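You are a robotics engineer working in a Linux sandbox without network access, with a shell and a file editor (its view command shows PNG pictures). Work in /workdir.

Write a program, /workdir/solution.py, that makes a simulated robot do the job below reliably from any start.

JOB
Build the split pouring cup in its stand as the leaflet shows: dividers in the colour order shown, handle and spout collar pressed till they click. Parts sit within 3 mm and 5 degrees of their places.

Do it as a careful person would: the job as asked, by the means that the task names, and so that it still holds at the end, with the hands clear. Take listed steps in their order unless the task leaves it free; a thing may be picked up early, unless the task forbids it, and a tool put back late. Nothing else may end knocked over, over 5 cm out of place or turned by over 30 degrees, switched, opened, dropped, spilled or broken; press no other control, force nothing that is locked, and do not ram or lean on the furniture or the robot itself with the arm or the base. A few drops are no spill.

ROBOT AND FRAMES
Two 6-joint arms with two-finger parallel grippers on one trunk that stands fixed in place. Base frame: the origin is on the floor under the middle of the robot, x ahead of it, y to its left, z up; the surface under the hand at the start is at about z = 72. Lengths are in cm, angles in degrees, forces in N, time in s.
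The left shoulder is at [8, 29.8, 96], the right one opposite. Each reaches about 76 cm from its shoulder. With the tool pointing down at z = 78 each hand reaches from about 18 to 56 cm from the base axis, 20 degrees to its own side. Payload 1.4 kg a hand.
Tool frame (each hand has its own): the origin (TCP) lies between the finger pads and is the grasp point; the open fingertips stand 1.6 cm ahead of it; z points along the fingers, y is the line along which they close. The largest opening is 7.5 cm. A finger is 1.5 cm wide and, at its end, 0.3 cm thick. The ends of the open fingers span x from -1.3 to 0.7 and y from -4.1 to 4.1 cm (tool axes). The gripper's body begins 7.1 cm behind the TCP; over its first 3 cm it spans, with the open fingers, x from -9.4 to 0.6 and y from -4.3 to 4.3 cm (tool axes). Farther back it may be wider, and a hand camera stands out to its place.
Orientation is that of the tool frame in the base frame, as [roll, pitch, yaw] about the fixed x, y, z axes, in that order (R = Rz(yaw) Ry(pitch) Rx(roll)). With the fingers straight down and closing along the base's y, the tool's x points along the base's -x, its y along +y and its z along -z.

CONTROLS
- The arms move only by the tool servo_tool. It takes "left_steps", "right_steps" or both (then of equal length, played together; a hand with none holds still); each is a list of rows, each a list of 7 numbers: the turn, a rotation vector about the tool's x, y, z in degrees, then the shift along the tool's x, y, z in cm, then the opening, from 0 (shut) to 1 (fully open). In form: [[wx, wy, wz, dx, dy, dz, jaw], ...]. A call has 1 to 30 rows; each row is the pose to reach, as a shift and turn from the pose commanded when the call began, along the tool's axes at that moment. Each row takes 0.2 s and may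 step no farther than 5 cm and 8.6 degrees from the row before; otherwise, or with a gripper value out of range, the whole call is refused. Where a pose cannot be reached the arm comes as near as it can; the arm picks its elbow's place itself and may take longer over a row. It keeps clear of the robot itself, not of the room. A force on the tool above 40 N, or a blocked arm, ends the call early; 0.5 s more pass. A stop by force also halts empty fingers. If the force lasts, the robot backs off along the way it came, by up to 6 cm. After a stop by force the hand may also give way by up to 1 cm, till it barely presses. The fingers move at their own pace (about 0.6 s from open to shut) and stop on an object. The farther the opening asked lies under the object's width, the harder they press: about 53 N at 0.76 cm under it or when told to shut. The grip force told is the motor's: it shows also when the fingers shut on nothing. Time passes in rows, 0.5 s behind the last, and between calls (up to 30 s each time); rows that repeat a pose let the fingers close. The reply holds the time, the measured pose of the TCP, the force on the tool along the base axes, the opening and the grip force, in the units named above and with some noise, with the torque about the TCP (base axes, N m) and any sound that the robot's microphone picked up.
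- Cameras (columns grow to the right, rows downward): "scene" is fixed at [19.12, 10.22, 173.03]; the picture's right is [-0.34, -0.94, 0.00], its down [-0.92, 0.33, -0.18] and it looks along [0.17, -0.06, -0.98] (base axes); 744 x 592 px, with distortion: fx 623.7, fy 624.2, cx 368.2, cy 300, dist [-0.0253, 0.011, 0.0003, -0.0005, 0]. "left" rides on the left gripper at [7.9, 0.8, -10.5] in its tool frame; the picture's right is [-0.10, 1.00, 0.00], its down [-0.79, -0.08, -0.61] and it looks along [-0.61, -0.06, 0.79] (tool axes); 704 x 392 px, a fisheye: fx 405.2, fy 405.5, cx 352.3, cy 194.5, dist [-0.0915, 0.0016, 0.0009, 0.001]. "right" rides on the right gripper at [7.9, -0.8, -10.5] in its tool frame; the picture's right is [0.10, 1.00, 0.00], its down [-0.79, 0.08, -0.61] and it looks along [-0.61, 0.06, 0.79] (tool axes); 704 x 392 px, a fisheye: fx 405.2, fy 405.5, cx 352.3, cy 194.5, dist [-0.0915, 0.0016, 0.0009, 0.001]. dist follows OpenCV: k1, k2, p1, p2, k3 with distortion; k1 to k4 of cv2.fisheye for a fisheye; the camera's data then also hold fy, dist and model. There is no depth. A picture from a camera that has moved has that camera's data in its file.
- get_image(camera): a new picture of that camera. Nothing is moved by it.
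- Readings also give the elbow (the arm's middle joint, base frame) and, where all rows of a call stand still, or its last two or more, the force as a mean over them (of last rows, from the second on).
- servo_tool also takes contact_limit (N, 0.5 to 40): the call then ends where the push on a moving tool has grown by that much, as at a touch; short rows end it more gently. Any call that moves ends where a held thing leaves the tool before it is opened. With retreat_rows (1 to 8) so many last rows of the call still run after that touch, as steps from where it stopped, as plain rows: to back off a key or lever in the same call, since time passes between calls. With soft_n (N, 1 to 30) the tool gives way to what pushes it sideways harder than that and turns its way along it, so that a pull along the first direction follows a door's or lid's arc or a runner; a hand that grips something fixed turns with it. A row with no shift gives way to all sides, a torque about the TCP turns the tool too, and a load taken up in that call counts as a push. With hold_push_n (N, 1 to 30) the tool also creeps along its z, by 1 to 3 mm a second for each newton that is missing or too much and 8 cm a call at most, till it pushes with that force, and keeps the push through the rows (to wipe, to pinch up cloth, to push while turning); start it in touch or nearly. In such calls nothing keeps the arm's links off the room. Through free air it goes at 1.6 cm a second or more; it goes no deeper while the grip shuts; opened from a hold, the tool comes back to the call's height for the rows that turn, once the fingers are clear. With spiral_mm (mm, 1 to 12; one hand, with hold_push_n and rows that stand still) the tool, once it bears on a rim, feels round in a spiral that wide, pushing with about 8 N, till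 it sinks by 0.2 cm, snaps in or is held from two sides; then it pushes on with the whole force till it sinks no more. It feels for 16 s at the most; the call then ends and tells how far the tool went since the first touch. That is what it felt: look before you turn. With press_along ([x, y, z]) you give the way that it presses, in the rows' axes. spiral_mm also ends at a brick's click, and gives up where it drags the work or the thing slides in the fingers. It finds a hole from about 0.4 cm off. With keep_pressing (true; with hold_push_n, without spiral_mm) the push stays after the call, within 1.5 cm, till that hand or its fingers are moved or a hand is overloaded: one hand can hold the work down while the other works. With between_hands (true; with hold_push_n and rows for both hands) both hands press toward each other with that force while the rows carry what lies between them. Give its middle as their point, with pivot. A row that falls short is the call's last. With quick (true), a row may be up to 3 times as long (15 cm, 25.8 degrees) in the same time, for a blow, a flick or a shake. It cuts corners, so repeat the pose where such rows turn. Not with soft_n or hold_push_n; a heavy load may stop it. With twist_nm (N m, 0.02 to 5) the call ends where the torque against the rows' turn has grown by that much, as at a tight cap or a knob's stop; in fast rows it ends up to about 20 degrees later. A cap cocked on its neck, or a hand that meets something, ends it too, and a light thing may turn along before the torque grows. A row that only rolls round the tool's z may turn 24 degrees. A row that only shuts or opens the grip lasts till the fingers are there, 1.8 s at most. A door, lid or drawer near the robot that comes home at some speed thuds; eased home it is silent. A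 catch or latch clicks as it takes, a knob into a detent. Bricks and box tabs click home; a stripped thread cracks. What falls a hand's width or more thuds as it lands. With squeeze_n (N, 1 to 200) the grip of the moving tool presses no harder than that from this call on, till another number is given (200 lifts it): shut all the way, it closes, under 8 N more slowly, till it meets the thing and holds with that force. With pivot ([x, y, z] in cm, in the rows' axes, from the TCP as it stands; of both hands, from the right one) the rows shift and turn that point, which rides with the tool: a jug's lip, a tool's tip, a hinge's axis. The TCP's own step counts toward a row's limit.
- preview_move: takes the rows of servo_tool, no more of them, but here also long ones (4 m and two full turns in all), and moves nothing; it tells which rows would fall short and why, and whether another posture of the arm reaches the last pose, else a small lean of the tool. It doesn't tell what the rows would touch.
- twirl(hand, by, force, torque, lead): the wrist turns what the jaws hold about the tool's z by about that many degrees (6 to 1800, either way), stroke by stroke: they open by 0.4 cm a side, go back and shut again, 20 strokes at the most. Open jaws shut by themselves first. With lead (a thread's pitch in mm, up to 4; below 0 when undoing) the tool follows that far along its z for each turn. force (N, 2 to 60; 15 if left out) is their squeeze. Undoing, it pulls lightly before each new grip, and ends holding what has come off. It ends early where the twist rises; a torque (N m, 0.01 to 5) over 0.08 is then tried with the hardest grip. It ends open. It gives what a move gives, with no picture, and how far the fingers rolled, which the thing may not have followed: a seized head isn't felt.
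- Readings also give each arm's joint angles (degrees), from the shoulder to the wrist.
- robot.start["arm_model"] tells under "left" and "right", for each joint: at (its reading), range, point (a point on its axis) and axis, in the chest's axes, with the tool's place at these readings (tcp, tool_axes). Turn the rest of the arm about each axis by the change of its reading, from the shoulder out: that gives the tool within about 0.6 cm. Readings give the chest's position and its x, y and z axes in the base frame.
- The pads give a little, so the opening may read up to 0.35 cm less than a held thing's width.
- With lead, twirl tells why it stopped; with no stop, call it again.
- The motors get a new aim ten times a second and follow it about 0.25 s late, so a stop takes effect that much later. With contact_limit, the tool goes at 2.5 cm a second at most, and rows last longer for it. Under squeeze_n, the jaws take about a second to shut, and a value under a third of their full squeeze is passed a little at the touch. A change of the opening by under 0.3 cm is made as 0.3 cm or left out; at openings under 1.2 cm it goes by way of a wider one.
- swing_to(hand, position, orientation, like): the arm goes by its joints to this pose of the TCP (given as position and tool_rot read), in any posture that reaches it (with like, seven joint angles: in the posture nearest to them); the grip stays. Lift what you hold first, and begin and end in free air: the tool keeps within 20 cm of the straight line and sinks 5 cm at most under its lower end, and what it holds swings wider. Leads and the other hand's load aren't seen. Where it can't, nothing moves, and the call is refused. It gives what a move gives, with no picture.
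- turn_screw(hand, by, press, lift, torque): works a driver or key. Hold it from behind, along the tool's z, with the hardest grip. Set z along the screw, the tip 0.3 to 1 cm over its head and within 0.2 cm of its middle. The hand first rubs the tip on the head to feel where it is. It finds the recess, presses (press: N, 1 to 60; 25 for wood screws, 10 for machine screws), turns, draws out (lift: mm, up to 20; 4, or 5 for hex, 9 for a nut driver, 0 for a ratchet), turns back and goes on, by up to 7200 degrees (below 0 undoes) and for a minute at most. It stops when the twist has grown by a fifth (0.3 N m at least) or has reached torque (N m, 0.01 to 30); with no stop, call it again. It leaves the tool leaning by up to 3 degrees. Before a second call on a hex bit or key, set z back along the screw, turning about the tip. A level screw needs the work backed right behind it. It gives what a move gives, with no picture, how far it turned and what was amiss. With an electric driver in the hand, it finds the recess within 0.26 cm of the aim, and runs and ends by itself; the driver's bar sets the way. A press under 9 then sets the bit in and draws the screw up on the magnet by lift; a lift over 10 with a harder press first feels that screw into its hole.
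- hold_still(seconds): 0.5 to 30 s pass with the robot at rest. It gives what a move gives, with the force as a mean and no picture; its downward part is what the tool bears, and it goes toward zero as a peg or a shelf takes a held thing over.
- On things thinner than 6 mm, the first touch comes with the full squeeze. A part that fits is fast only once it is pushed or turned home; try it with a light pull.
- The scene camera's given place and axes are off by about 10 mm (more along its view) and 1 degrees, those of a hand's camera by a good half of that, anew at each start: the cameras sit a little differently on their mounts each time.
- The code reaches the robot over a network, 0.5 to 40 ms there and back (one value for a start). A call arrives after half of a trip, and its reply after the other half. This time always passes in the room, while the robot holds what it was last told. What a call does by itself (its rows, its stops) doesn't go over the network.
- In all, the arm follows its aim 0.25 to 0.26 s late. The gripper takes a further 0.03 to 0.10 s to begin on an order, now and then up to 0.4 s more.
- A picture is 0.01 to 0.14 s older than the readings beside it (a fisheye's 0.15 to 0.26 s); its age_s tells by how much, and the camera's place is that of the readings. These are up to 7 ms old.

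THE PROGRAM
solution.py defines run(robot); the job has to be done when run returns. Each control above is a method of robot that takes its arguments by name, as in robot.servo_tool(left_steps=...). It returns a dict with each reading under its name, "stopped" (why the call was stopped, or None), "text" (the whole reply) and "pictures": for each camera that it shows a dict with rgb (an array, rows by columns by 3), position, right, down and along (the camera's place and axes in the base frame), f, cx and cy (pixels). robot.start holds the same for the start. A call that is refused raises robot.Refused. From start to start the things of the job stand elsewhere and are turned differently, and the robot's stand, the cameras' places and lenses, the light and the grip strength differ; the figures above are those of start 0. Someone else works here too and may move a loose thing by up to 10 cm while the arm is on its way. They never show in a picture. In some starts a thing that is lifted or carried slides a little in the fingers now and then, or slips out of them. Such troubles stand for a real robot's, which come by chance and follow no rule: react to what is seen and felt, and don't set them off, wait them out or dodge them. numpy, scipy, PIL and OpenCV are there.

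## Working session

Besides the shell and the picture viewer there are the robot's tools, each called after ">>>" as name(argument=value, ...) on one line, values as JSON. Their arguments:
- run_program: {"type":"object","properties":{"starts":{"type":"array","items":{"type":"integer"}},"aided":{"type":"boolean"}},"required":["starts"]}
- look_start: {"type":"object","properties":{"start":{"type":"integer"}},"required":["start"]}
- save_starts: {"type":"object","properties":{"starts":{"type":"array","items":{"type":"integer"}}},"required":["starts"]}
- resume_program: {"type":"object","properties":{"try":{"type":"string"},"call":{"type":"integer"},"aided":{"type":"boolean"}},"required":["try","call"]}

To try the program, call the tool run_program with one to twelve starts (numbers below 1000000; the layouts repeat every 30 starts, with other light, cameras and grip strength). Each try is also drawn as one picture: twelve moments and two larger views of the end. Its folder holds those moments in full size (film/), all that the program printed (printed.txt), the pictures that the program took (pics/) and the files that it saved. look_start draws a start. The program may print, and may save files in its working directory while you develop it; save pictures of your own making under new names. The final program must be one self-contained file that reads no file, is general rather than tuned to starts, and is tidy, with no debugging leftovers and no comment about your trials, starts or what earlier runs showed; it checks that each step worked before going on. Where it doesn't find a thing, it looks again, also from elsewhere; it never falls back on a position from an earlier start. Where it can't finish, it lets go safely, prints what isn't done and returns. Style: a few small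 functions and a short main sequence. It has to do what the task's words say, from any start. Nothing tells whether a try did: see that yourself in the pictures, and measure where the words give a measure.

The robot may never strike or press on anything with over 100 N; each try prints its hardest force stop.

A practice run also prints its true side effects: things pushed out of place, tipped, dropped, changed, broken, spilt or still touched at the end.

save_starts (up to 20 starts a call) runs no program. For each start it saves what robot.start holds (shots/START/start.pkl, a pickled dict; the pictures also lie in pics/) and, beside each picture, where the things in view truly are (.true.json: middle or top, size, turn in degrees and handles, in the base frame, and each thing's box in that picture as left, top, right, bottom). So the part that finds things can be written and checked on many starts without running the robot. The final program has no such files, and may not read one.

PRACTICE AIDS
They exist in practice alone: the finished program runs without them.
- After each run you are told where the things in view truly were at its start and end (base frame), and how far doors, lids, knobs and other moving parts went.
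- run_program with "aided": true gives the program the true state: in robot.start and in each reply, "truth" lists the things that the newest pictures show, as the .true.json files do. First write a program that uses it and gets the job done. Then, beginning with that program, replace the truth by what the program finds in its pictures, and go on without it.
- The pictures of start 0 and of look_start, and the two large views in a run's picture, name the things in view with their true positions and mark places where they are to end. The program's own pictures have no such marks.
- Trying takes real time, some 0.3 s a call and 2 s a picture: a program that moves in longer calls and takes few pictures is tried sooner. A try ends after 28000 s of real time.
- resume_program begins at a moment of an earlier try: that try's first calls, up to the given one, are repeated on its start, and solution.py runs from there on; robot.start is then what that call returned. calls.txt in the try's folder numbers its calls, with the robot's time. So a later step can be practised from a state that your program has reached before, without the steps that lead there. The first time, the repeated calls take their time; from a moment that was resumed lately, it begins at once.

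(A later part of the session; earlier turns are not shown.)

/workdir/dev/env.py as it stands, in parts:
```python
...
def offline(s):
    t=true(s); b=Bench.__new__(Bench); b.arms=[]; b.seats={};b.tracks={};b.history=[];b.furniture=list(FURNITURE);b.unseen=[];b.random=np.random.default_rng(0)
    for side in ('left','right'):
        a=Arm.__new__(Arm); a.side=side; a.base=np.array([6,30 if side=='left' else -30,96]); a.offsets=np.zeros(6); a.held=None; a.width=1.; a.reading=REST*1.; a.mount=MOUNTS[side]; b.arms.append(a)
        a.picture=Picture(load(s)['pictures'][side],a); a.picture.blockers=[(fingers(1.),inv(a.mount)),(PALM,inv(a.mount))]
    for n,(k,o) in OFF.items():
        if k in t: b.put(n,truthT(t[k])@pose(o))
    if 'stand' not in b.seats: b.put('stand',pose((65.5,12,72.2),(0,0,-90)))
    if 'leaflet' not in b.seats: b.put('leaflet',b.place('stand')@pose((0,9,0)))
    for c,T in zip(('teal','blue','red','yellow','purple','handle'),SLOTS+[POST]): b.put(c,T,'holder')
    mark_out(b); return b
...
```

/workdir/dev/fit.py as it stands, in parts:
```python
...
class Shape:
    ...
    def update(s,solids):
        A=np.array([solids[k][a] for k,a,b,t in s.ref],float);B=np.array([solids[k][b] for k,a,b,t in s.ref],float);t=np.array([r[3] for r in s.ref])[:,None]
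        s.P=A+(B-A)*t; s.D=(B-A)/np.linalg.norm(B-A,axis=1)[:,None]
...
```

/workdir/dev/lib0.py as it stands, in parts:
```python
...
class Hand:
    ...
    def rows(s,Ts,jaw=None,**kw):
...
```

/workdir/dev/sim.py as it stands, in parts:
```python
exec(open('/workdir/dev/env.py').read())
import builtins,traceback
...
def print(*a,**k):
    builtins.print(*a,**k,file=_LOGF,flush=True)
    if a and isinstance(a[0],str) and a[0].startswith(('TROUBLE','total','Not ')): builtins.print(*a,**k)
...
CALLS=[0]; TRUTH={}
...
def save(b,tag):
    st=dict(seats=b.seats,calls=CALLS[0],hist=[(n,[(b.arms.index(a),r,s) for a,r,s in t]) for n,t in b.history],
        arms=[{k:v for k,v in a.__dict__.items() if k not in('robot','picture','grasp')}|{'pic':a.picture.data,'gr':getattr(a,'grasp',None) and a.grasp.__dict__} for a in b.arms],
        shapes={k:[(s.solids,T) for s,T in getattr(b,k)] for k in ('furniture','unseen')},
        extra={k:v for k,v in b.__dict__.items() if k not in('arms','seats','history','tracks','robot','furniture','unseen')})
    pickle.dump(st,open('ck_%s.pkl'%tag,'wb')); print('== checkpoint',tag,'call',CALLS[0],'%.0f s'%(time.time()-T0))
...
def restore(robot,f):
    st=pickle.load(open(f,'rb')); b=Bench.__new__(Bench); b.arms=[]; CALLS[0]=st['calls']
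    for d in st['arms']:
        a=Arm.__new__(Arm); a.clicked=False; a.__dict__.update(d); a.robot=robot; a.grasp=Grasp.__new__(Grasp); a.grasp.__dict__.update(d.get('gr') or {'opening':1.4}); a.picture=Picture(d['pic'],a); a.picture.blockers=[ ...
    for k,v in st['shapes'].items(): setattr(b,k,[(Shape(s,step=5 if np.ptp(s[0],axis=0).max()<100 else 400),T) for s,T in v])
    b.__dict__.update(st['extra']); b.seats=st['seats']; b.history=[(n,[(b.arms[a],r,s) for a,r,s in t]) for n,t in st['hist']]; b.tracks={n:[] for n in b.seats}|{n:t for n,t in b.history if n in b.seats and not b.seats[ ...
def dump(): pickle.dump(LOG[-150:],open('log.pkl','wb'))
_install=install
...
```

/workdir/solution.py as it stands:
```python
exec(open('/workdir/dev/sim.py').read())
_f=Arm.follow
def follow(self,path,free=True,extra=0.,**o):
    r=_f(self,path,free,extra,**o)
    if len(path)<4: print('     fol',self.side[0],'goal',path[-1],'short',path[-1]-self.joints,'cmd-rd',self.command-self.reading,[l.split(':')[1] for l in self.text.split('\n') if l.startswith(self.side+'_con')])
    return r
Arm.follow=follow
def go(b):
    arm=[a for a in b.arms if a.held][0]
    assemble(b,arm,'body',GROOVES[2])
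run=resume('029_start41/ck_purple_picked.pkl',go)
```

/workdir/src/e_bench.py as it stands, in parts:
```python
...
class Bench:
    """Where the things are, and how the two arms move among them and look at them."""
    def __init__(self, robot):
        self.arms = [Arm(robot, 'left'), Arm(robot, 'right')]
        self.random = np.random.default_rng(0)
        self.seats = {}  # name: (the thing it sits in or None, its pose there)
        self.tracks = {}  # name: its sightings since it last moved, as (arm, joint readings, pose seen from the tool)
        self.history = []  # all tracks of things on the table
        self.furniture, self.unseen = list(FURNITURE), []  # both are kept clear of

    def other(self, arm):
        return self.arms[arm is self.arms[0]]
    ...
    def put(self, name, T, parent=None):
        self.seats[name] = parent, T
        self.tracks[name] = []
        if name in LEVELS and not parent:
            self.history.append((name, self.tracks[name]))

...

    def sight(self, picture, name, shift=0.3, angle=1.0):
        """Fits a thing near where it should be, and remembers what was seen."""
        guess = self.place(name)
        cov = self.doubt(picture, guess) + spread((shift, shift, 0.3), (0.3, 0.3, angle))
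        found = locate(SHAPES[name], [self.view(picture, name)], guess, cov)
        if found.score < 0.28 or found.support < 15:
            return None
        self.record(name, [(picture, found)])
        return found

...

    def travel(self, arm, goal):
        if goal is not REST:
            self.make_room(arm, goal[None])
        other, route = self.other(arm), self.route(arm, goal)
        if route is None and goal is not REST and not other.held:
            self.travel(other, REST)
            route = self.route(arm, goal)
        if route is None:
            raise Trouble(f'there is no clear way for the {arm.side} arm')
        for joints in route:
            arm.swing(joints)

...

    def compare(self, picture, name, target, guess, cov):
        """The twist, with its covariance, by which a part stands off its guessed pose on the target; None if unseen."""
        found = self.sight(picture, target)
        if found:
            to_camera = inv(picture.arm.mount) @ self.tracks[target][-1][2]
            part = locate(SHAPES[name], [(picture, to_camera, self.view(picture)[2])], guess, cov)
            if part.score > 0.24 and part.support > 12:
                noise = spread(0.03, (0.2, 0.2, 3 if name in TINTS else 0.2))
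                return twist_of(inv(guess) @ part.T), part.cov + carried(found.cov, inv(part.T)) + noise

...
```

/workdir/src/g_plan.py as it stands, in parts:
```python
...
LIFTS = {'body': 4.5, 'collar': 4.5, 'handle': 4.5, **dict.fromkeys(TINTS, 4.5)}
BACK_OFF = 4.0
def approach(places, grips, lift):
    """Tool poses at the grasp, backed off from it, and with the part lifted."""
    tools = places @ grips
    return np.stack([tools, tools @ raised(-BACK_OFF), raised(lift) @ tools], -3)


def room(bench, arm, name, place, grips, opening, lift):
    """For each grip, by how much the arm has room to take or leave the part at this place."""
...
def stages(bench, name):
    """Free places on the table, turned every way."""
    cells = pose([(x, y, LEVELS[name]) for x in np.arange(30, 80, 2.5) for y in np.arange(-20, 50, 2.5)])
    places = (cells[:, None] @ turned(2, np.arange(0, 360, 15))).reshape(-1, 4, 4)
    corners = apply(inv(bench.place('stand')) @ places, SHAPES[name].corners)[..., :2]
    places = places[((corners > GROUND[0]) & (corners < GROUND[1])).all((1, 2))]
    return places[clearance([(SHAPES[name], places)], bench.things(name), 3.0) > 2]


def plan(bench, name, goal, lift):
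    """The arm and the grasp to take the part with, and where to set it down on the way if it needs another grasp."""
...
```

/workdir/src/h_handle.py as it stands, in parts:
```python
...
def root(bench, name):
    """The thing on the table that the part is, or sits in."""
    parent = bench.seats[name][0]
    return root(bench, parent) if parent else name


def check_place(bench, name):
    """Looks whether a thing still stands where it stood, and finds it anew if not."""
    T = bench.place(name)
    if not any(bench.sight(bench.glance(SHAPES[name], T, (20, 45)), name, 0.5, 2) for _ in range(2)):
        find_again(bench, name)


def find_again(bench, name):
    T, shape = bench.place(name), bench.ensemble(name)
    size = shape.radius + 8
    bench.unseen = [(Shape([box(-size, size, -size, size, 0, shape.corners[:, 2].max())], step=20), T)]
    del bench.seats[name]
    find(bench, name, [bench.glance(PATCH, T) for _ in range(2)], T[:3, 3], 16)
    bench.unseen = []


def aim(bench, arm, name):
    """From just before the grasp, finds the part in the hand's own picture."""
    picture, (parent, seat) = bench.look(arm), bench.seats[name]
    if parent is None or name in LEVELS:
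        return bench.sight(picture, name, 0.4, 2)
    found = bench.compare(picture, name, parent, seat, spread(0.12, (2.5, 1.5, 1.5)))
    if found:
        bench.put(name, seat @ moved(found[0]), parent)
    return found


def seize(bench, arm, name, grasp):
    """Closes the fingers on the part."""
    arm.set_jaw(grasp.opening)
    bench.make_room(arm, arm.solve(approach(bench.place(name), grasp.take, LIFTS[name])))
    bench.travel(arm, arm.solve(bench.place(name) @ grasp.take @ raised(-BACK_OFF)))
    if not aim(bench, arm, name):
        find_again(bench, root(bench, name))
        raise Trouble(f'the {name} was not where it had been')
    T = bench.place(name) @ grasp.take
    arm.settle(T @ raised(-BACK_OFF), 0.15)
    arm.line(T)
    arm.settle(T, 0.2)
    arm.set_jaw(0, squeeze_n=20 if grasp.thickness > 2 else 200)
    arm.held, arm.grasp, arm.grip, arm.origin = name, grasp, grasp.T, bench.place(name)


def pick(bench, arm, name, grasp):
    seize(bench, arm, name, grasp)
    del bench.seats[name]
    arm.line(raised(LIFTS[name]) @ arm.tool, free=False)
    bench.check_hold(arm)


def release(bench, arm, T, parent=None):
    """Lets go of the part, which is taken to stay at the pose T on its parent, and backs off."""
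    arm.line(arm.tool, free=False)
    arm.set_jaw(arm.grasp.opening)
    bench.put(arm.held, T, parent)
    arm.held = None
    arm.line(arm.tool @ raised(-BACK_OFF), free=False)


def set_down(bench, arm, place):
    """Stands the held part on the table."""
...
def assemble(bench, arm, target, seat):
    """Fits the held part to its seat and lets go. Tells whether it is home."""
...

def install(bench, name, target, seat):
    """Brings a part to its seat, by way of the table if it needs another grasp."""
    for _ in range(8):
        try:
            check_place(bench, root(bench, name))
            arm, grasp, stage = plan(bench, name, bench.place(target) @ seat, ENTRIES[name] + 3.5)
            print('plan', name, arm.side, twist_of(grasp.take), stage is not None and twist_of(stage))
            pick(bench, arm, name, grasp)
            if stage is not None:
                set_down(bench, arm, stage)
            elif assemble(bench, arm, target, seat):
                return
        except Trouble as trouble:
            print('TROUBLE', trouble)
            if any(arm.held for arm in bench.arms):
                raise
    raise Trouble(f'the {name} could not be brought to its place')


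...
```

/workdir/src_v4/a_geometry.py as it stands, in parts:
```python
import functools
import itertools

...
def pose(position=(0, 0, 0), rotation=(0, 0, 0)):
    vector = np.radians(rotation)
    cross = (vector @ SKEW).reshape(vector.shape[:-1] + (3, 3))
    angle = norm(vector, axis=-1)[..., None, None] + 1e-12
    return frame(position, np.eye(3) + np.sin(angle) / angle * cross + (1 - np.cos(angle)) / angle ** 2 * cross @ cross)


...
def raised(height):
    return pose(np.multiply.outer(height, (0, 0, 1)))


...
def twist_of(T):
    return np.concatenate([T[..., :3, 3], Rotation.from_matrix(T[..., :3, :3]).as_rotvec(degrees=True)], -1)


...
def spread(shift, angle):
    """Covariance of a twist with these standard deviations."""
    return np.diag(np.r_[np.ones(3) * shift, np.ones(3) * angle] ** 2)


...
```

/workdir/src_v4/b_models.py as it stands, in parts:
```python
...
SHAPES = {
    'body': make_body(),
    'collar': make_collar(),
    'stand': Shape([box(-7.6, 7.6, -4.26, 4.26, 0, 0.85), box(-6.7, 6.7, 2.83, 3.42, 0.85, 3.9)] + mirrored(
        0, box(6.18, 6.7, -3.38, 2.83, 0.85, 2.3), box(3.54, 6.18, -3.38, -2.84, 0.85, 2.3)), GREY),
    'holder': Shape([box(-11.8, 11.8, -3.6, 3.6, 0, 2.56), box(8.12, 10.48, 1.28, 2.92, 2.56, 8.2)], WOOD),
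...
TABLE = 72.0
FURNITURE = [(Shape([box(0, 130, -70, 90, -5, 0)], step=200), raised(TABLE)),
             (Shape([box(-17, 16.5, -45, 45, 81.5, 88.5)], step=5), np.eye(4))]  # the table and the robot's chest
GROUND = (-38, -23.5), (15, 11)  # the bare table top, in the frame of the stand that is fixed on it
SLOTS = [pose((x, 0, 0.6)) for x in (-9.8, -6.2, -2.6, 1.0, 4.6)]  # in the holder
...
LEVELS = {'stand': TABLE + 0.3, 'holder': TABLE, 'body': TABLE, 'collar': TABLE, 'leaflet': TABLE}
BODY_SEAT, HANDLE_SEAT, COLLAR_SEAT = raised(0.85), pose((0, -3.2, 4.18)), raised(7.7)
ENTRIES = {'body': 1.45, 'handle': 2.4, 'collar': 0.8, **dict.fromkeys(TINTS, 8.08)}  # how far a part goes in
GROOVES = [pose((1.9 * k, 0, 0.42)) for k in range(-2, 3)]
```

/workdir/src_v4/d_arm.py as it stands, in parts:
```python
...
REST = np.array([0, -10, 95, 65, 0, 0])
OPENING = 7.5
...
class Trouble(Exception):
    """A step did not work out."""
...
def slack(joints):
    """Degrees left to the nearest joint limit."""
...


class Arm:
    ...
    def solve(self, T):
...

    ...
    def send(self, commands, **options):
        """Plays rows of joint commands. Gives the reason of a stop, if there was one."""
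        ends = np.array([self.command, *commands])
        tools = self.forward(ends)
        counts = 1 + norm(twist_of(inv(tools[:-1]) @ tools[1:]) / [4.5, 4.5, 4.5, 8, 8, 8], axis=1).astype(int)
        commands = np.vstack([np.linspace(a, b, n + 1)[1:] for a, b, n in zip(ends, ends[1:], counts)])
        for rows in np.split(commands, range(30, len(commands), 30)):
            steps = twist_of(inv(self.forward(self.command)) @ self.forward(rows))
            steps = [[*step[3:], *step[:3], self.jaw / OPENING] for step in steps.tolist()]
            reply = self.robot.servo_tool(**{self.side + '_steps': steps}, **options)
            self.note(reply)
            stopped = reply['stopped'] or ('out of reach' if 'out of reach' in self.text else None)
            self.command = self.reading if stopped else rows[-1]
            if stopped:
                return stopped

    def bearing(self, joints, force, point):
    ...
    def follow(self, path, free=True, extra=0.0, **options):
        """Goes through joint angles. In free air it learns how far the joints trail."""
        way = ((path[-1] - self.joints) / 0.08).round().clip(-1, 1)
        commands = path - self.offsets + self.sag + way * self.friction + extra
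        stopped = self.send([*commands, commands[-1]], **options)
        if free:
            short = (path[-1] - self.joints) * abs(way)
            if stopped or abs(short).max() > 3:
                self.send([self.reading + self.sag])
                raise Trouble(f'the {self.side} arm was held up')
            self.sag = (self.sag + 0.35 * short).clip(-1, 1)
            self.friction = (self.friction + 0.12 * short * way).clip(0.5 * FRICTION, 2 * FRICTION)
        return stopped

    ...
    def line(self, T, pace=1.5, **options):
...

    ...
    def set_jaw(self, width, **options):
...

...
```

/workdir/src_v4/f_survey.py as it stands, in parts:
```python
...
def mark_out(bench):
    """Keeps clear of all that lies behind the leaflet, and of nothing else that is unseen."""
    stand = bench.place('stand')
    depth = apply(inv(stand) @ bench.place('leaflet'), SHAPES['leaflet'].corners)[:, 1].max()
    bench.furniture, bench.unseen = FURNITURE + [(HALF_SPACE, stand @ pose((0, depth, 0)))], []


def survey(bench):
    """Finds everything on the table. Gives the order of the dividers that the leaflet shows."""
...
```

```bash
cd /workdir; cat runs/032_start41/log.txt | cut -c1-220
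```

```text
== checkpoint purple_picked call 199 327 s
     fol l goal [-31.25  59.64  43.01  23.9  -10.17  -7.95] short [ 0.18 -0.1  -0.24 -0.06 -0.25 -0.26] cmd-rd [ 0.07 -1.01  0.34 -0.3   0.03 -0.03] [' [6.6, -4.5, -0.3]']
     fol l goal [-31.25  59.64  43.01  23.9  -10.17  -7.95] short [-0.01  0.35  0.48  0.05 -0.01  0.18] cmd-rd [ 0.24 -0.61 -0.09 -0.21 -0.39 -0.23] [' [7.2, -5.6, 0.7]']
     fol l goal [-31.25  59.64  43.01  23.9  -10.17  -7.95] short [-0.04 -0.1  -0.54 -0.2   0.17  0.07] cmd-rd [0.06 0.55 0.03 0.31 0.05 0.22] [' [5.2, -3.1, 3.1]']
     fol l goal [-31.25  59.64  43.01  23.9  -10.17  -7.95] short [ 0.07  0.26 -0.88  0.2  -0.08 -0.1 ] cmd-rd [ 0.03 -0.56 -1.35 -0.09  0.08  0.08] [' [-2.9, 1.9, -2.2]']
     fol l goal [-31.25  59.64  43.01  23.9  -10.17  -7.95] short [-0.04  0.15 -0.53 -0.06  0.1   0.01] cmd-rd [ 0.22  0.81 -1.42  0.41 -0.31 -0.33] [' [-3.7, 2.5, -1.1]']
     fol l goal [-31.25  59.64  43.01  23.9  -10.17  -7.95] short [ 0.04  0.25 -0.47  0.19  0.03  0.06] cmd-rd [ 0.15  0.98 -1.61 -0.01  0.18 -0.04] [' [-9.1, 5.9, -1.5]']
   f000 <209> l purple 22 0.42 [ 0.08  0.17  0.01  0.57 -0.29 -0.02]
   f001 <211> r body 219 0.80 [-0.16 -0.39 -0.24 -0.7  -0.33  0.06]
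   f002 <211> r purple 76 0.63 [-0.03 -0.84  0.1  -2.1   0.02 -0.29]
   f003 <213> r body 204 0.65 [ 0.11  0.15  0.14 -0.09  0.02  0.73]
   f004 <213> r purple 73 0.71 [-0.03 -0.71  0.23 -2.38  0.18 -0.44]
  seen [-0.05 -0.64  8.96 -1.73  0.06 -0.15]
     fol l goal [-31.33  58.63  47.01  19.18 -10.31  -7.53] short [-0.06 -0.21 -0.38  0.56  0.    0.03] cmd-rd [-0.07 -0.82 -0.5   0.45 -0.35  0.16] [' [5.6, -3.6, 0.2]']
     fol l goal [-31.33  58.63  47.01  19.18 -10.31  -7.53] short [ 0.05  0.08  0.17 -0.17 -0.1   0.05] cmd-rd [ 0.01 -0.62 -1.28  0.46 -0.2  -0.03] [' [0.9, -0.4, -0.9]']
     fol l goal [-31.33  58.63  47.01  19.18 -10.31  -7.53] short [-0.1   0.04 -0.11  0.04 -0.05 -0.  ] cmd-rd [ 0.14  0.86 -0.36  0.11 -0.4   0.15] [' [1.5, -1.6, 0.8]']
     fol l goal [-31.33  58.63  47.01  19.18 -10.31  -7.53] short [-0.06  0.32  0.45 -0.41  0.22  0.06] cmd-rd [-0.1   0.41 -0.94  0.17 -0.15 -0.02] [' [-4.6, 2.7, -2.1]']
     fol l goal [-31.33  58.63  47.01  19.18 -10.31  -7.53] short [ 0.03  0.    0.51 -0.34  0.03  0.  ] cmd-rd [-0.03  0.84  0.31 -0.4   0.23  0.15] [' [-2.2, 1.3, 0.3]']
     fol l goal [-31.33  58.63  47.01  19.18 -10.31  -7.53] short [-0.11  0.02  0.54 -0.3   0.16  0.05] cmd-rd [-0.04  0.11  0.58 -0.52  0.14 -0.03] [' [0.0, -0.7, 1.4]']
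     fol l goal [-31.33  58.63  47.01  19.18 -10.31  -7.53] short [-0.   -0.1   0.14 -0.06 -0.01 -0.14] cmd-rd [-0.05 -0.01  0.43 -0.42  0.21  0.01] [' [-0.6, 0.9, -0.3]']
   f005 <221> r body 236 0.76 [-0.08 -0.7  -0.03 -0.52 -0.59  0.33]
   f006 <221> r purple 82 0.73 [ 0.14 -0.17 -0.14 -0.15  0.46 -0.1 ]
  seen [ 0.15 -0.13  8.44 -0.08  0.09  0.09]
     fol l goal [-31.15  59.29  46.    19.51 -10.58  -7.45] short [ 0.01  0.26 -0.45  0.73 -0.09 -0.02] cmd-rd [ 0.19  1.1  -1.35  1.01 -0.36 -0.38] [' [-5.2, 4.3, -0.4]']
     fol l goal [-31.15  59.29  46.    19.51 -10.58  -7.45] short [ 0.05 -0.31  0.9  -0.56 -0.07  0.03] cmd-rd [ 0.12  0.66 -0.22  0.06 -0.38 -0.11] [' [-6.3, 3.4, -0.7]']
     fol l goal [-31.15  59.29  46.    19.51 -10.58  -7.45] short [-0.02 -0.51 -0.65  0.38 -0.04  0.04] cmd-rd [ 0.17 -1.18 -0.19  0.03 -0.38 -0.1 ] [' [6.4, -4.6, -0.3]']
     fol l goal [-31.15  59.29  46.    19.51 -10.58  -7.45] short [ 0.01  0.08 -0.7   0.35 -0.04  0.  ] cmd-rd [ 0.07 -0.82 -1.55  0.79 -0.13  0.08] [' [-0.7, -0.2, -1.6]']
     fol l goal [-31.15  59.29  46.    19.51 -10.58  -7.45] short [-0.    0.11 -0.16 -0.12 -0.03  0.04] cmd-rd [ 0.06  0.83 -1.34  0.49 -0.13 -0.1 ] [' [-5.0, 1.5, -1.7]']
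     fol l goal [-31.15  59.29  46.    19.51 -10.58  -7.45] short [-0.02  0.05  0.29 -0.01  0.02  0.02] cmd-rd [ 0.04  0.82 -0.96 -0.13 -0.08  0.1 ] [' [-6.2, 3.4, -0.5]']
     fol l goal [-31.15  59.29  46.    19.51 -10.58  -7.45] short [ 0.06 -0.25 -0.2   0.08 -0.09 -0.01] cmd-rd [ 0.13  0.55 -0.18  0.3  -0.19 -0.14] [' [2.1, -1.7, 0.8]']
     fol l goal [-31.15  59.29  46.    19.51 -10.58  -7.45] short [-0.02  0.15  0.27 -0.49 -0.09 -0.01] cmd-rd [ 0.16 -0.74 -0.89  0.07 -0.45 -0.15] [' [0.3, -0.1, -0.8]']
     fol l goal [-31.15  59.29  46.    19.51 -10.58  -7.45] short [-0.    0.05  0.12 -0.37  0.27  0.05] cmd-rd [ 0.05  0.77  0.11 -0.61 -0.13 -0.09] [' [-4.8, 2.5, -0.6]']
     fol l goal [-31.15  59.29  46.    19.51 -10.58  -7.45] short [ 0.04 -0.27 -0.15  0.45 -0.05 -0.01] cmd-rd [ 0.1   0.47 -0.1   0.04  0.15  0.08] [' [2.3, -1.0, 1.7]']
     fol l goal [-31.15  59.41  47.38  18.02 -10.58  -7.45] short [-0.04  0.01  0.2  -0.29  0.11  0.05] cmd-rd [ 0.13 -0.86  0.17 -0.49 -0.18 -0.09] [' [5.1, -3.4, 1.0]']
  down [0.   0.   7.68 0.   0.   0.  ] [-0.   -0.04  7.75 -0.07 -0.04 -0.08]
     fol l goal [-31.15  59.61  48.8   16.38 -10.58  -7.45] short [-0.03 -0.05 -1.23  0.81  0.02 -0.09] cmd-rd [ 0.03  0.56 -1.25  0.61  0.2  -0.  ] [' [-9.4, 4.8, -1.4]']
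     fol l goal [-31.15  59.61  48.8   16.38 -10.58  -7.45] short [-0.02  0.22  0.86 -0.95 -0.01  0.1 ] cmd-rd [ 0.02 -0.68 -0.88 -0.12 -0.05 -0.32] [' [4.9, -3.1, 0.0]']
     fol l goal [-31.15  59.61  48.8   16.38 -10.58  -7.45] short [ 0.03 -0.08 -1.05  0.75  0.05 -0.04] cmd-rd [ 0.06  0.63 -1.26  0.46  0.    0.05] [' [-3.1, 2.4, -0.4]']
     fol l goal [-31.15  59.61  48.8   16.38 -10.58  -7.45] short [-0.02  0.38  0.04 -0.49 -0.01  0.08] cmd-rd [ 0.02 -0.44 -1.7   0.21  0.2  -0.07] [' [-2.0, 0.9, -0.5]']
  down [0.   0.   6.88 0.   0.   0.  ] [-0.02 -0.11  7.19 -0.07  0.06 -0.01]
     fol l goal [-31.15  60.17  51.02  13.61 -10.58  -7.45] short [ 0.04  0.16  0.37 -0.51  0.05 -0.01] cmd-rd [ 0.09  0.77  0.35 -0.71 -0.    0.08] [' [1.3, -1.6, 0.8]']
     fol l goal [-31.15  60.17  51.02  13.61 -10.58  -7.45] short [-0.01  0.2  -0.08 -0.2   0.09  0.03] cmd-rd [ 0.07  0.91  0.12 -0.7   0.3  -0.11] [' [0.5, 0.5, 1.2]']
  down [0.   0.   5.44 0.   0.   0.  ] [ 0.03 -0.07  5.55 -0.07 -0.04 -0.08]
     fol l goal [-31.15  60.93  52.85  11.01 -10.58  -7.45] short [ 0.03  0.35  0.21 -0.63 -0.04 -0.04] cmd-rd [ 0.09  0.97  0.19 -0.83  0.14 -0.18] [' [0.6, -0.1, 0.6]']
     fol l goal [-31.15  60.93  52.85  11.01 -10.58  -7.45] short [ 0.    0.07 -0.14 -0.01  0.08  0.03] cmd-rd [ 0.08  0.89 -0.03 -0.59 -0.   -0.13] [' [2.1, -1.1, 0.8]']
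  down [0.   0.   4.01 0.   0.   0.  ] [ 0.04 -0.05  3.98 -0.07 -0.04 -0.08]
     fol l goal [-31.15  61.88  54.34   8.58 -10.58  -7.45] short [ 0.04  0.22  0.5  -0.89 -0.05 -0.03] cmd-rd [ 0.1   0.83  0.47 -1.08  0.13 -0.16] [' [0.7, 0.4, 1.1]']
     fol l goal [-31.15  61.88  54.34   8.58 -10.58  -7.45] short [ 0.01  0.07  0.16 -0.4  -0.03 -0.01] cmd-rd [ 0.2   0.81  0.44 -1.13 -0.35 -0.16] [' [0.5, -0.7, 1.7]']
  down [0.   0.   2.57 0.   0.   0.  ] [ 0.02 -0.07  2.65 -0.17 -0.03  0.02]
     fol l goal [-31.15  63.    55.52   6.28 -10.58  -7.45] short [ 0.05  0.27  0.25 -0.79  0.03 -0.01] cmd-rd [ 0.1   0.88  0.22 -0.99 -0.02 -0.15] [' [-3.8, 2.2, 2.1]']
     fol l goal [-31.15  63.    55.52   6.28 -10.58  -7.45] short [-0.02  0.18  0.22 -0.68  0.09  0.02] cmd-rd [ 0.18  0.95  0.34 -1.35  0.06 -0.13] [' [-1.4, -1.2, 1.0]']
     fol l goal [-31.15  63.    55.52   6.28 -10.58  -7.45] short [ 0.01 -0.02  0.21 -0.56 -0.03 -0.03] cmd-rd [ 0.08  0.86  0.46 -1.46  0.23 -0.16] [' [-0.2, 0.4, 1.9]']
     fol l goal [-31.15  63.    55.52   6.28 -10.58  -7.45] short [ 0.01  0.05 -0.11 -0.21  0.07  0.01] cmd-rd [ 0.08  0.17  0.27 -1.11  0.07 -0.14] [' [-1.1, 1.3, 1.4]']
  down [0.   0.   1.14 0.   0.   0.  ] [ 0.07 -0.14  1.04 -0.27 -0.1  -0.07]
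     fol l goal [-31.15  64.26  56.41   4.13 -10.58  -7.45] short [ 0.01  0.89 -0.23 -0.64  0.09 -0.04] cmd-rd [ 0.07  1.5  -0.25 -0.84  0.27 -0.18] [' [0.2, -0.2, 0.7]']
     fol l goal [-31.15  64.26  56.41   4.13 -10.58  -7.45] short [ 0.02  0.42  0.25 -0.84  0.04  0.08] cmd-rd [ 0.08  1.57 -0.93 -1.43  0.28 -0.3 ] [' [-6.6, 4.2, 3.4]']
     fol l goal [-31.15  64.26  56.41   4.13 -10.58  -7.45] short [ 0.05  0.28  0.33 -0.68 -0.04 -0.09] cmd-rd [ 0.12  1.6   0.32 -1.58  0.22  0.02] [' [0.8, -1.2, 4.9]']
     fol l goal [-31.15  64.26  56.41   4.13 -10.58  -7.45] short [-0.1   0.39  0.14 -0.63  0.39 -0.01] cmd-rd [ 0.11  1.7   0.33 -1.53  0.39 -0.41] [' [-1.3, 0.4, 2.9]']
  down [-0.  -0.  -0.3  0.   0.   0. ] [ 0.05 -0.06  0.06 -0.05 -0.25 -0.21]
     fol l goal [-31.05  63.88  56.27   4.75 -10.97  -7.44] short [-0.    0.26  0.01 -0.37 -0.01  0.02] cmd-rd [ 0.06  0.14 -0.53 -0.3  -0.06 -0.12] [' [0.9, -0.8, -1.6]']
   f007 <255> r body 209 0.77 [-0.24 -0.82 -0.   -0.24 -0.36  0.35]
   f008 <255> r purple 30 0.43 [-0.34 -0.35 -0.37 -1.93  0.52  1.25]
  result purple [-0.24 -0.36 -0.24 -1.87  0.57  0.39]
total 444 s, 255 calls
```

```bash
cd /workdir && python3 - <<'E'
import re
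def sub(f,a,b):
    s=open('src/'+f).read(); assert s.count(a)==1,(f,a,s.count(a)); open('src/'+f,'w').write(s.replace(a,b))
sub('d_arm.py','(self.sag + 0.35 * short).clip(-1, 1)','(self.sag + 0.35 * short).clip(-2, 2)')
sub('d_arm.py','''            self.command = self.reading if stopped else rows[-1]
''','''            self.command = self.reading if stopped else rows[-1]
            if self.held and self.width < self.grasp.thickness / 3:
                raise Trouble(f'the {self.held} has slipped out')
''')
sub('e_bench.py','''    def travel(self, arm, goal):
        if goal is not REST:
''','''    def travel(self, arm, goal):
        if slack(goal) < -4:
            raise Trouble(f'the {arm.side} arm cannot reach')
        if goal is not REST:
''')
sub('e_bench.py','''    def sight(self, picture, name, shift=0.3, angle=1.0):''','''    def sight(self, picture, name, shift=0.3, angle=1.0, least=0.28):''')
sub('e_bench.py','found.score < 0.28 or','found.score < least or')
sub('e_bench.py','''    def compare(self, picture, name, target, guess, cov):''','''    def compare(self, picture, name, target, guess, cov, least=0.28):''')
sub('e_bench.py','found = self.sight(picture, target)\n','found = self.sight(picture, target, least=least)\n')
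sub('e_bench.py','''        self.furniture, self.unseen = list(FURNITURE), []  # both are kept clear of
''','''        self.furniture, self.unseen = list(FURNITURE), []  # both are kept clear of
        self.ground, self.refound = None, None  # the frame of the bare table top; the thing last searched for anew
''')
sub('f_survey.py','''    stand = bench.place('stand')
''','''    stand = bench.ground = bench.place('stand')
''')
sub('g_plan.py','''    cells = pose([(x, y, LEVELS[name]) for x''','''    level = TABLE - SHAPES[name].corners[:, 2].min() * (name not in LEVELS)
    cells = pose([(x, y, level) for x''')
sub('g_plan.py',"inv(bench.place('stand')) @ places","inv(bench.ground) @ places")
sub('b_models.py',"in the frame of the stand that is fixed on it","in the frame of the stand")
sub('h_handle.py','''    bench.unseen = []


''','''    bench.unseen, bench.refound = [], name


''')
sub('h_handle.py','''    if parent is None or name in LEVELS:
        return bench.sight(picture, name, 0.4, 2)
    found = bench.compare(picture, name, parent, seat, spread(0.12, (2.5, 1.5, 1.5)))
''','''    least = 0.3 if bench.refound == root(bench, name) or name == 'collar' else 0.48
    if parent is None or name in LEVELS:
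        return bench.sight(picture, name, 0.4, 2, least)
    found = bench.compare(picture, name, parent, seat, spread(0.12, (2.5, 1.5, 1.5)), least)
''')
sub('h_handle.py','''    arm.held, arm.grasp, arm.grip, arm.origin = name, grasp, grasp.T, bench.place(name)
''','''    if not grasp.thickness / 2 < arm.width < grasp.thickness + 0.3:
        arm.set_jaw(max(grasp.opening, min(arm.width + 0.8, OPENING)))
        arm.line(T @ raised(-BACK_OFF), free=False)
        raise Trouble(f'the fingers did not get the {name}')
    arm.held, arm.grasp, arm.grip, arm.origin = name, grasp, grasp.T, bench.seats[name]
''')
sub('h_handle.py','''    arm.set_jaw(arm.grasp.opening)
    bench.put(arm.held, T, parent)
    arm.held = None
''','''    bench.put(arm.held, T, parent)
    arm.held = None
    arm.set_jaw(arm.grasp.opening)
''')
s=open('src/h_handle.py').read()
i=s.index('def install(')
s=s[:i]+'''def fetch(bench, name, goal):
    """Picks the part up. Gives the arm that holds it, or None if it was set down again for another grasp."""
    check_place(bench, root(bench, name))
    arm, grasp, stage = plan(bench, name, goal, ENTRIES[name] + 3.5)
    print('plan', name, arm.side, twist_of(grasp.take), stage is not None and twist_of(stage))
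    pick(bench, arm, name, grasp)
    return arm if stage is None else set_down(bench, arm, stage)


def put_aside(bench, arm):
    """Stands the held part on the nearest free place that the arm reaches."""
    places = stages(bench, arm.held)
    places = places[slack(arm.solve(approach(places, arm.grip, LIFTS[arm.held]))).min(1) > 4]
    for place in places[np.argsort(norm(twist_of(inv(arm.tool) @ places @ arm.grip) / np.repeat((1, 6), 3), axis=1))]:
        if room(bench, arm, arm.held, place, arm.grip[None], arm.grasp.opening, LIFTS[arm.held])[0] > 0.2:
            return set_down(bench, arm, place)
    raise Trouble(f'there is no place to set the {arm.held} down')


def recover(bench, target):
    """After a mishap: finds a part that has slipped out, or else makes sure of the target."""
    for arm in bench.arms:
        if arm.held and arm.width < arm.grasp.thickness / 3:
            name, arm.held = arm.held, None
            find_dropped(bench, arm, name)
        elif arm.held:
            arm.line(raised(2) @ arm.tool, free=False)
            check_place(bench, root(bench, target))
            if arm.held in LEVELS:
                put_aside(bench, arm)


def find_dropped(bench, arm, name):
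    T = arm.tool @ inv(arm.grip)
    print('TROUBLE dropped', name, twist_of(T))
    raise SystemExit


def install(bench, name, target, seat):
    """Brings a part to its seat, by way of the table if it needs another grasp."""
    for _ in range(10):
        try:
            holding = [arm for arm in bench.arms if arm.held]
            arm = holding[0] if holding else fetch(bench, name, bench.place(target) @ seat)
            if arm and assemble(bench, arm, target, seat):
                return
        except Trouble as trouble:
            print('TROUBLE', trouble)
            recover(bench, target)
    raise Trouble(f'the {name} could not be brought to its place')


def withdraw(bench):
    """Sets down whatever is still held and takes the hands away."""
    for arm in sorted(bench.arms, key=lambda arm: not arm.held):
        with contextlib.suppress(Trouble):
            if arm.held:
                put_aside(bench, arm)
            bench.travel(arm, REST)


def run(robot):
    bench, todo = Bench(robot), [('body',), ('dividers',), ('handle',), ('collar',)]
    try:
        dividers = [(colour, 'body', groove) for colour, groove in zip(survey(bench), GROOVES)]
        todo = [('body', 'stand', BODY_SEAT), *dividers, ('handle', 'body', HANDLE_SEAT), ('collar', 'body', COLLAR_SEAT)]
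        while todo:
            install(bench, *todo[0])
            del todo[0]
    except (Trouble, robot.Refused) as trouble:
        print(f'Not fitted: {", ".join(step[0] for step in todo)} ({trouble}).')
    withdraw(bench)
'''
open('src/h_handle.py','w').write(s)
sub('a_geometry.py','import functools\n','import contextlib\nimport functools\n')
s=open('dev/sim.py').read()
s+='''
_recover=recover
def recover(b,*a):
    save(b,'trouble%d'%CALLS[0]); return _recover(b,*a)
'''
s=s.replace("b.__dict__.update(st['extra']);","b.refound=None; b.__dict__.update(st['extra']);").replace("; return b\ndef dump","; b.ground=getattr(b,'ground',b.place('stand') if 'stand' in b.seats else None); return b\ndef dump")
open('dev/sim.py','w').write(s)
s=open('dev/env.py').read()
s=s.replace("b.unseen=[];b.random","b.unseen=[];b.refound=None;b.random")
open('dev/env.py','w').write(s)
E
echo "exec(open('/workdir/dev/sim.py').read())" > solution.py; OMP_NUM_THREADS=1 python3 dev/t_plan.py 0 9 10 11 12 22 28
```

```text
0 bo:l28/12>r20/21 bl:l26/15 ye:l26/16 pu:l26/16 te:l26/17 re:l26/17 ha:l12/17 co:l12/14>l20/16 6s
9 bo:l65/19>rx56/19 bl:l46/4 ye:l48/16 pu:l48/19 te:l46/14 re:l46/16 ha:l32/23 co:l32/16>lF20/16>l44/24 12s
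10 bo:lx24/18>l40/17 bl:l46/16 ye:l48/18 pu:l50/19 te:l52/18 re:l54/18 ha:l32/17 co:l8/16>l40/17 35s
11 bo:lx70/11>r50/16 bl:l64/10 ye:rE50/14 pu:rE46/14 te:l60/14 re:l60/13 ha:l44/18 co:lW54/7>l24/11>rF52/19 17s
12 bo:lx40/16>l36/16 bl:l44/17 ye:l46/19 pu:l46/14 te:l48/11 re:l50/16 ha:l28/13 co:l40/23 4s
22 bo:lx60/19>l44/16 bl:l50/14 ye:l48/16 pu:l48/18 te:l46/14 re:l46/16 ha:l32/23 co:l8/10>l44/21 11s
28 bo:lx70/5>l65/13>rx68/16 bl:l50/19 ye:rE36/18 pu:l44/3 te:l44/6 re:l46/16 ha:l32/23 co:lF32/23>l48/19 9s
```

```bash
cd /workdir; cat solution.py; sed -n '/^def fetch/,$p' src/h_handle.py | head -30; ls runs | tail -3
```

```text
exec(open('/workdir/dev/sim.py').read())
def fetch(bench, name, goal):
    """Picks the part up. Gives the arm that holds it, or None if it was set down again for another grasp."""
    check_place(bench, root(bench, name))
    arm, grasp, stage = plan(bench, name, goal, ENTRIES[name] + 3.5)
    print('plan', name, arm.side, twist_of(grasp.take), stage is not None and twist_of(stage))
    pick(bench, arm, name, grasp)
    return arm if stage is None else set_down(bench, arm, stage)


def put_aside(bench, arm):
    """Stands the held part on the nearest free place that the arm reaches."""
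    places = stages(bench, arm.held)
    places = places[slack(arm.solve(approach(places, arm.grip, LIFTS[arm.held]))).min(1) > 4]
    for place in places[np.argsort(norm(twist_of(inv(arm.tool) @ places @ arm.grip) / np.repeat((1, 6), 3), axis=1))]:
        if room(bench, arm, arm.held, place, arm.grip[None], arm.grasp.opening, LIFTS[arm.held])[0] > 0.2:
            return set_down(bench, arm, place)
    raise Trouble(f'there is no place to set the {arm.held} down')


def recover(bench, target):
    """After a mishap: finds a part that has slipped out, or else makes sure of the target."""
    for arm in bench.arms:
        if arm.held and arm.width < arm.grasp.thickness / 3:
            name, arm.held = arm.held, None
            find_dropped(bench, arm, name)
        elif arm.held:
            arm.line(raised(2) @ arm.tool, free=False)
            check_place(bench, root(bench, target))
            if arm.held in LEVELS:
                put_aside(bench, arm)
030_start52
031_start70
032_start41
```

>>> run_program(starts=[69,100,71,82,118,42])

```text
start 69: the program ran to its end; ended at 878 s after 595 calls; force stops 0; side effects: none; picture: runs/033_start69/film.png
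truly, at the start (base frame, cm): split cup body middle [72.9, 5.4, 76.2], turned -130.0 degrees; blue divider middle [49.4, 10.2, 77.5], turned -124.0 degrees; yellow divider middle [45.4, 4.2, 77.5], turned -124.0 degrees; purple divider middle [43.3, 1.3, 77.5], turned -124.0 degrees; teal divider middle [51.5, 13.1, 77.5], turned -124.0 degrees; red divider middle [47.4, 7.2, 77.5], turned -124.0 degrees; cup handle middle [40.7, -2.7, 78.1], turned -124.0 degrees; spout collar middle [66.1, 18.9, 73.4], turned 103.0 degrees; cup stand middle [56.2, -8.1, 74.1], turned -135.0 degrees; divider holder middle [45.9, 5.1, 76.1], turned -124.0 degrees; yellow painting t-shirt middle [25.7, -40.6, 72.2], its own corners (two of the hem, then the upper outer ends) [[30.3, -68.7, 72.2], [53.9, -45.2, 72.2], [35.5, -14.6, 72.3], [-0.2, -50.3, 72.3]], the middle of its top edge [11.4, -26.2, 72.2], 100% lying open
truly, at the end (base frame, cm): split cup body middle [55.7, -7.7, 77.4], turned -135.0 degrees; blue divider middle [58.9, -5.5, 78.5], turned -135.0 degrees; yellow divider middle [57.5, -6.8, 78.5], turned -135.0 degrees; purple divider middle [56.2, -8.2, 78.5], turned -135.0 degrees; teal divider middle [54.9, -9.6, 78.5], turned -135.0 degrees; red divider middle [53.5, -10.9, 78.5], turned -135.0 degrees; cup handle middle [52.4, -4.4, 77.8], turned -135.0 degrees; spout collar middle [57.3, -9.3, 82.3], turned -135.0 degrees; yellow painting t-shirt middle [25.7, -40.6, 72.2], its own corners (two of the hem, then the upper outer ends) [[30.3, -68.7, 72.2], [53.9, -45.2, 72.2], [35.5, -14.6, 72.3], [-0.2, -50.3, 72.3]], the middle of its top edge [11.4, -26.2, 72.2], 100% lying open; divider holder middle [45.6, 4.7, 76.1], turned -127.0 degrees; cup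 stand middle [56.2, -8.1, 74.1], turned -135.0 degrees
TROUBLE the right arm was held up
total 1411 s, 595 calls

start 100: the program ran to its end; ended at 1038 s after 660 calls; force stops 0; side effects: none; picture: runs/033_start100/film.png
truly, at the start (base frame, cm): split cup body middle [63.8, 32.1, 76.2], turned 30.0 degrees; blue divider middle [47.0, 7.2, 77.5], turned -90.0 degrees; yellow divider middle [47.1, 0.0, 77.5], turned -90.0 degrees; purple divider middle [47.1, -3.6, 77.5], turned -90.0 degrees; teal divider middle [47.0, 10.8, 77.5], turned -90.0 degrees; red divider middle [47.0, 3.6, 77.5], turned -90.0 degrees; cup handle middle [47.2, -8.3, 78.1], turned -90.0 degrees; spout collar middle [48.0, 39.3, 73.4], turned 92.0 degrees; divider holder middle [47.1, 1.0, 76.1], turned -90.0 degrees; cup stand middle [65.5, 9.0, 74.1], turned -90.0 degrees
truly, at the end (base frame, cm): split cup body middle [65.0, 9.1, 77.4], turned -90.0 degrees; blue divider middle [65.6, 12.9, 78.5], turned -90.0 degrees; yellow divider middle [65.6, 11.0, 78.5], turned -90.0 degrees; purple divider middle [65.6, 9.1, 78.5], turned -90.0 degrees; teal divider middle [65.6, 7.1, 78.5], turned -90.0 degrees; red divider middle [65.6, 5.2, 78.5], turned -90.0 degrees; cup handle middle [60.3, 9.1, 77.8], turned -91.0 degrees; spout collar middle [67.2, 9.1, 82.3], turned -90.0 degrees
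total 1645 s, 660 calls

start 71: the program ran to its end; ended at 216 s after 56 calls; force stops 0; side effects: none; picture: runs/033_start71/film.png
truly, at the start (base frame, cm): split cup body middle [74.2, 0.7, 76.2], turned -61.0 degrees; blue divider middle [46.9, 2.6, 77.5], turned -126.0 degrees; yellow divider middle [42.7, -3.2, 77.5], turned -126.0 degrees; purple divider middle [40.6, -6.1, 77.5], turned -126.0 degrees; teal divider middle [49.1, 5.5, 77.5], turned -126.0 degrees; red divider middle [44.8, -0.3, 77.5], turned -126.0 degrees; cup handle middle [37.9, -10.0, 78.1], turned -126.0 degrees; spout collar middle [75.9, 19.7, 73.4], turned 82.0 degrees; divider holder middle [43.3, -2.4, 76.1], turned -126.0 degrees; yellow painting t-shirt middle [32.8, -40.6, 72.2], its own corners (two of the hem, then the upper outer ends) [[37.4, -68.7, 72.2], [60.9, -45.2, 72.2], [42.5, -14.6, 72.3], [6.8, -50.3, 72.3]], the middle of its top edge [18.5, -26.2, 72.2], 100% lying open; cup stand middle [63.3, -8.1, 74.1], turned -135.0 degrees
truly, at the end (base frame, cm): split cup body middle [81.9, 5.0, 76.2], turned -61.0 degrees; blue divider middle [46.9, 2.6, 77.5], turned -126.0 degrees; yellow divider middle [42.7, -3.2, 77.5], turned -126.0 degrees; purple divider middle [40.6, -6.1, 77.5], turned -126.0 degrees; teal divider middle [49.1, 5.5, 77.5], turned -126.0 degrees; red divider middle [44.8, -0.3, 77.5], turned -126.0 degrees; cup handle middle [37.9, -10.0, 78.1], turned -126.0 degrees; spout collar middle [75.9, 19.7, 73.4], turned 82.0 degrees; yellow painting t-shirt middle [32.8, -40.6, 72.2], its own corners (two of the hem, then the upper outer ends) [[37.4, -68.7, 72.2], [60.9, -45.2, 72.2], [42.5, -14.6, 72.3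], [6.8, -50.3, 72.3]], the middle of its top edge [18.5, -26.2, 72.2], 100% lying open; divider holder middle [43.3, -2.4, 76.1], turned -126.0 degrees
TROUBLE no grasp brings the body to its place
TROUBLE no grasp brings the body to its place
TROUBLE no grasp brings the body to its place
TROUBLE no grasp brings the body to its place
TROUBLE no grasp brings the body to its place
TROUBLE no grasp brings the body to its place
TROUBLE no grasp brings the body to its place
TROUBLE no grasp brings the body to its place
TROUBLE no grasp brings the body to its place
TROUBLE no grasp brings the body to its place
Not fitted: body, blue, yellow, purple, teal, red, handle, collar (the body could not be brought to its place).
total 442 s, 56 calls

start 82: the program ran to its end; ended at 1211 s after 797 calls; force stops 0; side effects: none; picture: runs/033_start82/film.png
truly, at the start (base frame, cm): split cup body middle [68.9, 5.5, 76.2], turned 20.0 degrees; blue divider middle [44.9, 7.4, 77.5], turned -124.0 degrees; yellow divider middle [40.8, 1.4, 77.5], turned -124.0 degrees; purple divider middle [38.8, -1.5, 77.5], turned -124.0 degrees; teal divider middle [46.9, 10.3, 77.5], turned -124.0 degrees; red divider middle [42.8, 4.4, 77.5], turned -124.0 degrees; cup handle middle [36.1, -5.5, 78.1], turned -124.0 degrees; spout collar middle [57.5, 15.1, 73.4], turned 121.0 degrees; divider holder middle [41.3, 2.2, 76.1], turned -124.0 degrees; cup stand middle [56.2, -8.1, 74.1], turned -135.0 degrees; yellow painting t-shirt middle [25.7, -40.6, 72.2], its own corners (two of the hem, then the upper outer ends) [[30.4, -68.7, 72.2], [53.9, -45.2, 72.2], [35.5, -14.6, 72.3], [-0.2, -50.3, 72.3]], the middle of its top edge [11.4, -26.2, 72.2], 100%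 lying open
truly, at the end (base frame, cm): split cup body middle [55.8, -7.7, 77.4], turned -135.0 degrees; blue divider middle [58.9, -5.5, 78.5], turned -135.0 degrees; yellow divider middle [57.6, -6.8, 78.5], turned -135.0 degrees; purple divider middle [56.3, -8.2, 78.5], turned -135.0 degrees; teal divider middle [55.0, -9.6, 78.5], turned -135.0 degrees; red divider middle [53.6, -10.9, 78.5], turned -135.0 degrees; cup handle middle [52.4, -4.4, 77.8], turned -135.0 degrees; spout collar middle [57.4, -9.3, 82.3], turned -135.0 degrees; yellow painting t-shirt middle [25.7, -40.6, 72.2], its own corners (two of the hem, then the upper outer ends) [[30.4, -68.7, 72.2], [53.9, -45.2, 72.2], [35.5, -14.6, 72.3], [-0.2, -50.3, 72.3]], the middle of its top edge [11.4, -26.2, 72.2], 100% lying open; cup stand middle [56.2, -8.1, 74.1], turned -135.0 degrees; divider holder middle [40.6, 1.6, 76.1], turned -129.0 degrees
TROUBLE the fingers did not get the blue
TROUBLE the fingers did not get the blue
TROUBLE the fingers did not get the blue
TROUBLE the fingers did not get the yellow
TROUBLE the fingers did not get the yellow
TROUBLE the fingers did not get the teal
TROUBLE the fingers did not get the teal
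TROUBLE the collar does not go into the body
total 1780 s, 797 calls

start 118: the program ran to its end; ended at 1099 s after 666 calls; force stops 0; side effects: none; picture: runs/033_start118/film.png
truly, at the start (base frame, cm): split cup body middle [68.5, 2.3, 76.2], turned 40.0 degrees; blue divider middle [49.9, 3.6, 77.5], turned -128.0 degrees; yellow divider middle [45.5, -2.0, 77.5], turned -128.0 degrees; purple divider middle [43.3, -4.8, 77.5], turned -128.0 degrees; teal divider middle [52.2, 6.5, 77.5], turned -128.0 degrees; red divider middle [47.7, 0.8, 77.5], turned -128.0 degrees; cup handle middle [40.4, -8.6, 78.1], turned -128.0 degrees; spout collar middle [64.5, 16.6, 73.4], turned 5.0 degrees; divider holder middle [46.1, -1.2, 76.1], turned -128.0 degrees; cup stand middle [56.2, -8.1, 74.1], turned -135.0 degrees; yellow painting t-shirt middle [25.7, -40.6, 72.2], its own corners (two of the hem, then the upper outer ends) [[30.3, -68.7, 72.2], [53.9, -45.2, 72.2], [35.5, -14.6, 72.3], [-0.2, -50.3, 72.3]], the middle of its top edge [11.4, -26.2, 72.2], 100% lying open; split cup leaflet middle [70.3, -20.1, 85.3], turned -135.0 degrees
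truly, at the end (base frame, cm): split cup body middle [55.8, -7.6, 77.4], turned -135.0 degrees; blue divider middle [59.0, -5.4, 78.5], turned -135.0 degrees; yellow divider middle [57.6, -6.7, 78.5], turned -135.0 degrees; purple divider middle [56.3, -8.1, 78.5], turned -135.0 degrees; teal divider middle [54.9, -9.4, 78.5], turned -135.0 degrees; red divider middle [53.6, -10.8, 78.5], turned -134.0 degrees; cup handle middle [52.4, -4.3, 77.8], turned -134.0 degrees; spout collar middle [57.3, -9.2, 82.3], turned -135.0 degrees; yellow painting t-shirt middle [25.7, -40.6, 72.2], its own corners (two of the hem, then the upper outer ends) [[30.3, -68.7, 72.2], [53.9, -45.2, 72.2], [35.5, -14.6, 72.3], [-0.2, -50.3, 72.3]], the middle of its top edge [11.4, -26.2, 72.2], 100% lying open; split cup leaflet middle [70.3, -20.1, 85.3], turned -135.0 degrees
TROUBLE there is no clear way for the left arm
TROUBLE the fingers did not get the blue
TROUBLE the fingers did not get the blue
TROUBLE the fingers did not get the blue
TROUBLE the yellow was not where it had been
TROUBLE the fingers did not get the teal
TROUBLE the left arm does not get to its place
total 1573 s, 666 calls

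start 42: the program ran to its end; ended at 993 s after 574 calls; force stops 0; side effects: none; picture: runs/033_start42/film.png
truly, at the start (base frame, cm): split cup body middle [68.2, 41.1, 76.2], turned 40.0 degrees; blue divider middle [46.7, 17.1, 77.5], turned -84.0 degrees; yellow divider middle [47.4, 10.0, 77.5], turned -84.0 degrees; purple divider middle [47.8, 6.4, 77.5], turned -84.0 degrees; teal divider middle [46.3, 20.7, 77.5], turned -84.0 degrees; red divider middle [47.1, 13.6, 77.5], turned -84.0 degrees; cup handle middle [48.3, 1.7, 78.1], turned -84.0 degrees; spout collar middle [48.6, 34.6, 73.4], turned -103.0 degrees; divider holder middle [47.3, 11.0, 76.1], turned -84.0 degrees; cup stand middle [65.5, 19.0, 74.1], turned -90.0 degrees
truly, at the end (base frame, cm): split cup body middle [64.9, 19.1, 77.4], turned -90.0 degrees; blue divider middle [65.5, 22.9, 78.5], turned -90.0 degrees; yellow divider middle [65.5, 21.0, 78.5], turned -90.0 degrees; purple divider middle [65.6, 19.1, 78.5], turned -90.0 degrees; teal divider middle [65.5, 17.2, 78.5], turned -90.0 degrees; red divider middle [65.6, 15.3, 78.5], turned -90.0 degrees; cup handle middle [60.2, 19.1, 77.8], turned -91.0 degrees; spout collar middle [67.1, 19.1, 82.3], turned -90.0 degrees; divider holder middle [47.5, 10.2, 76.1], turned -86.0 degrees
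total 1591 s, 574 calls
```

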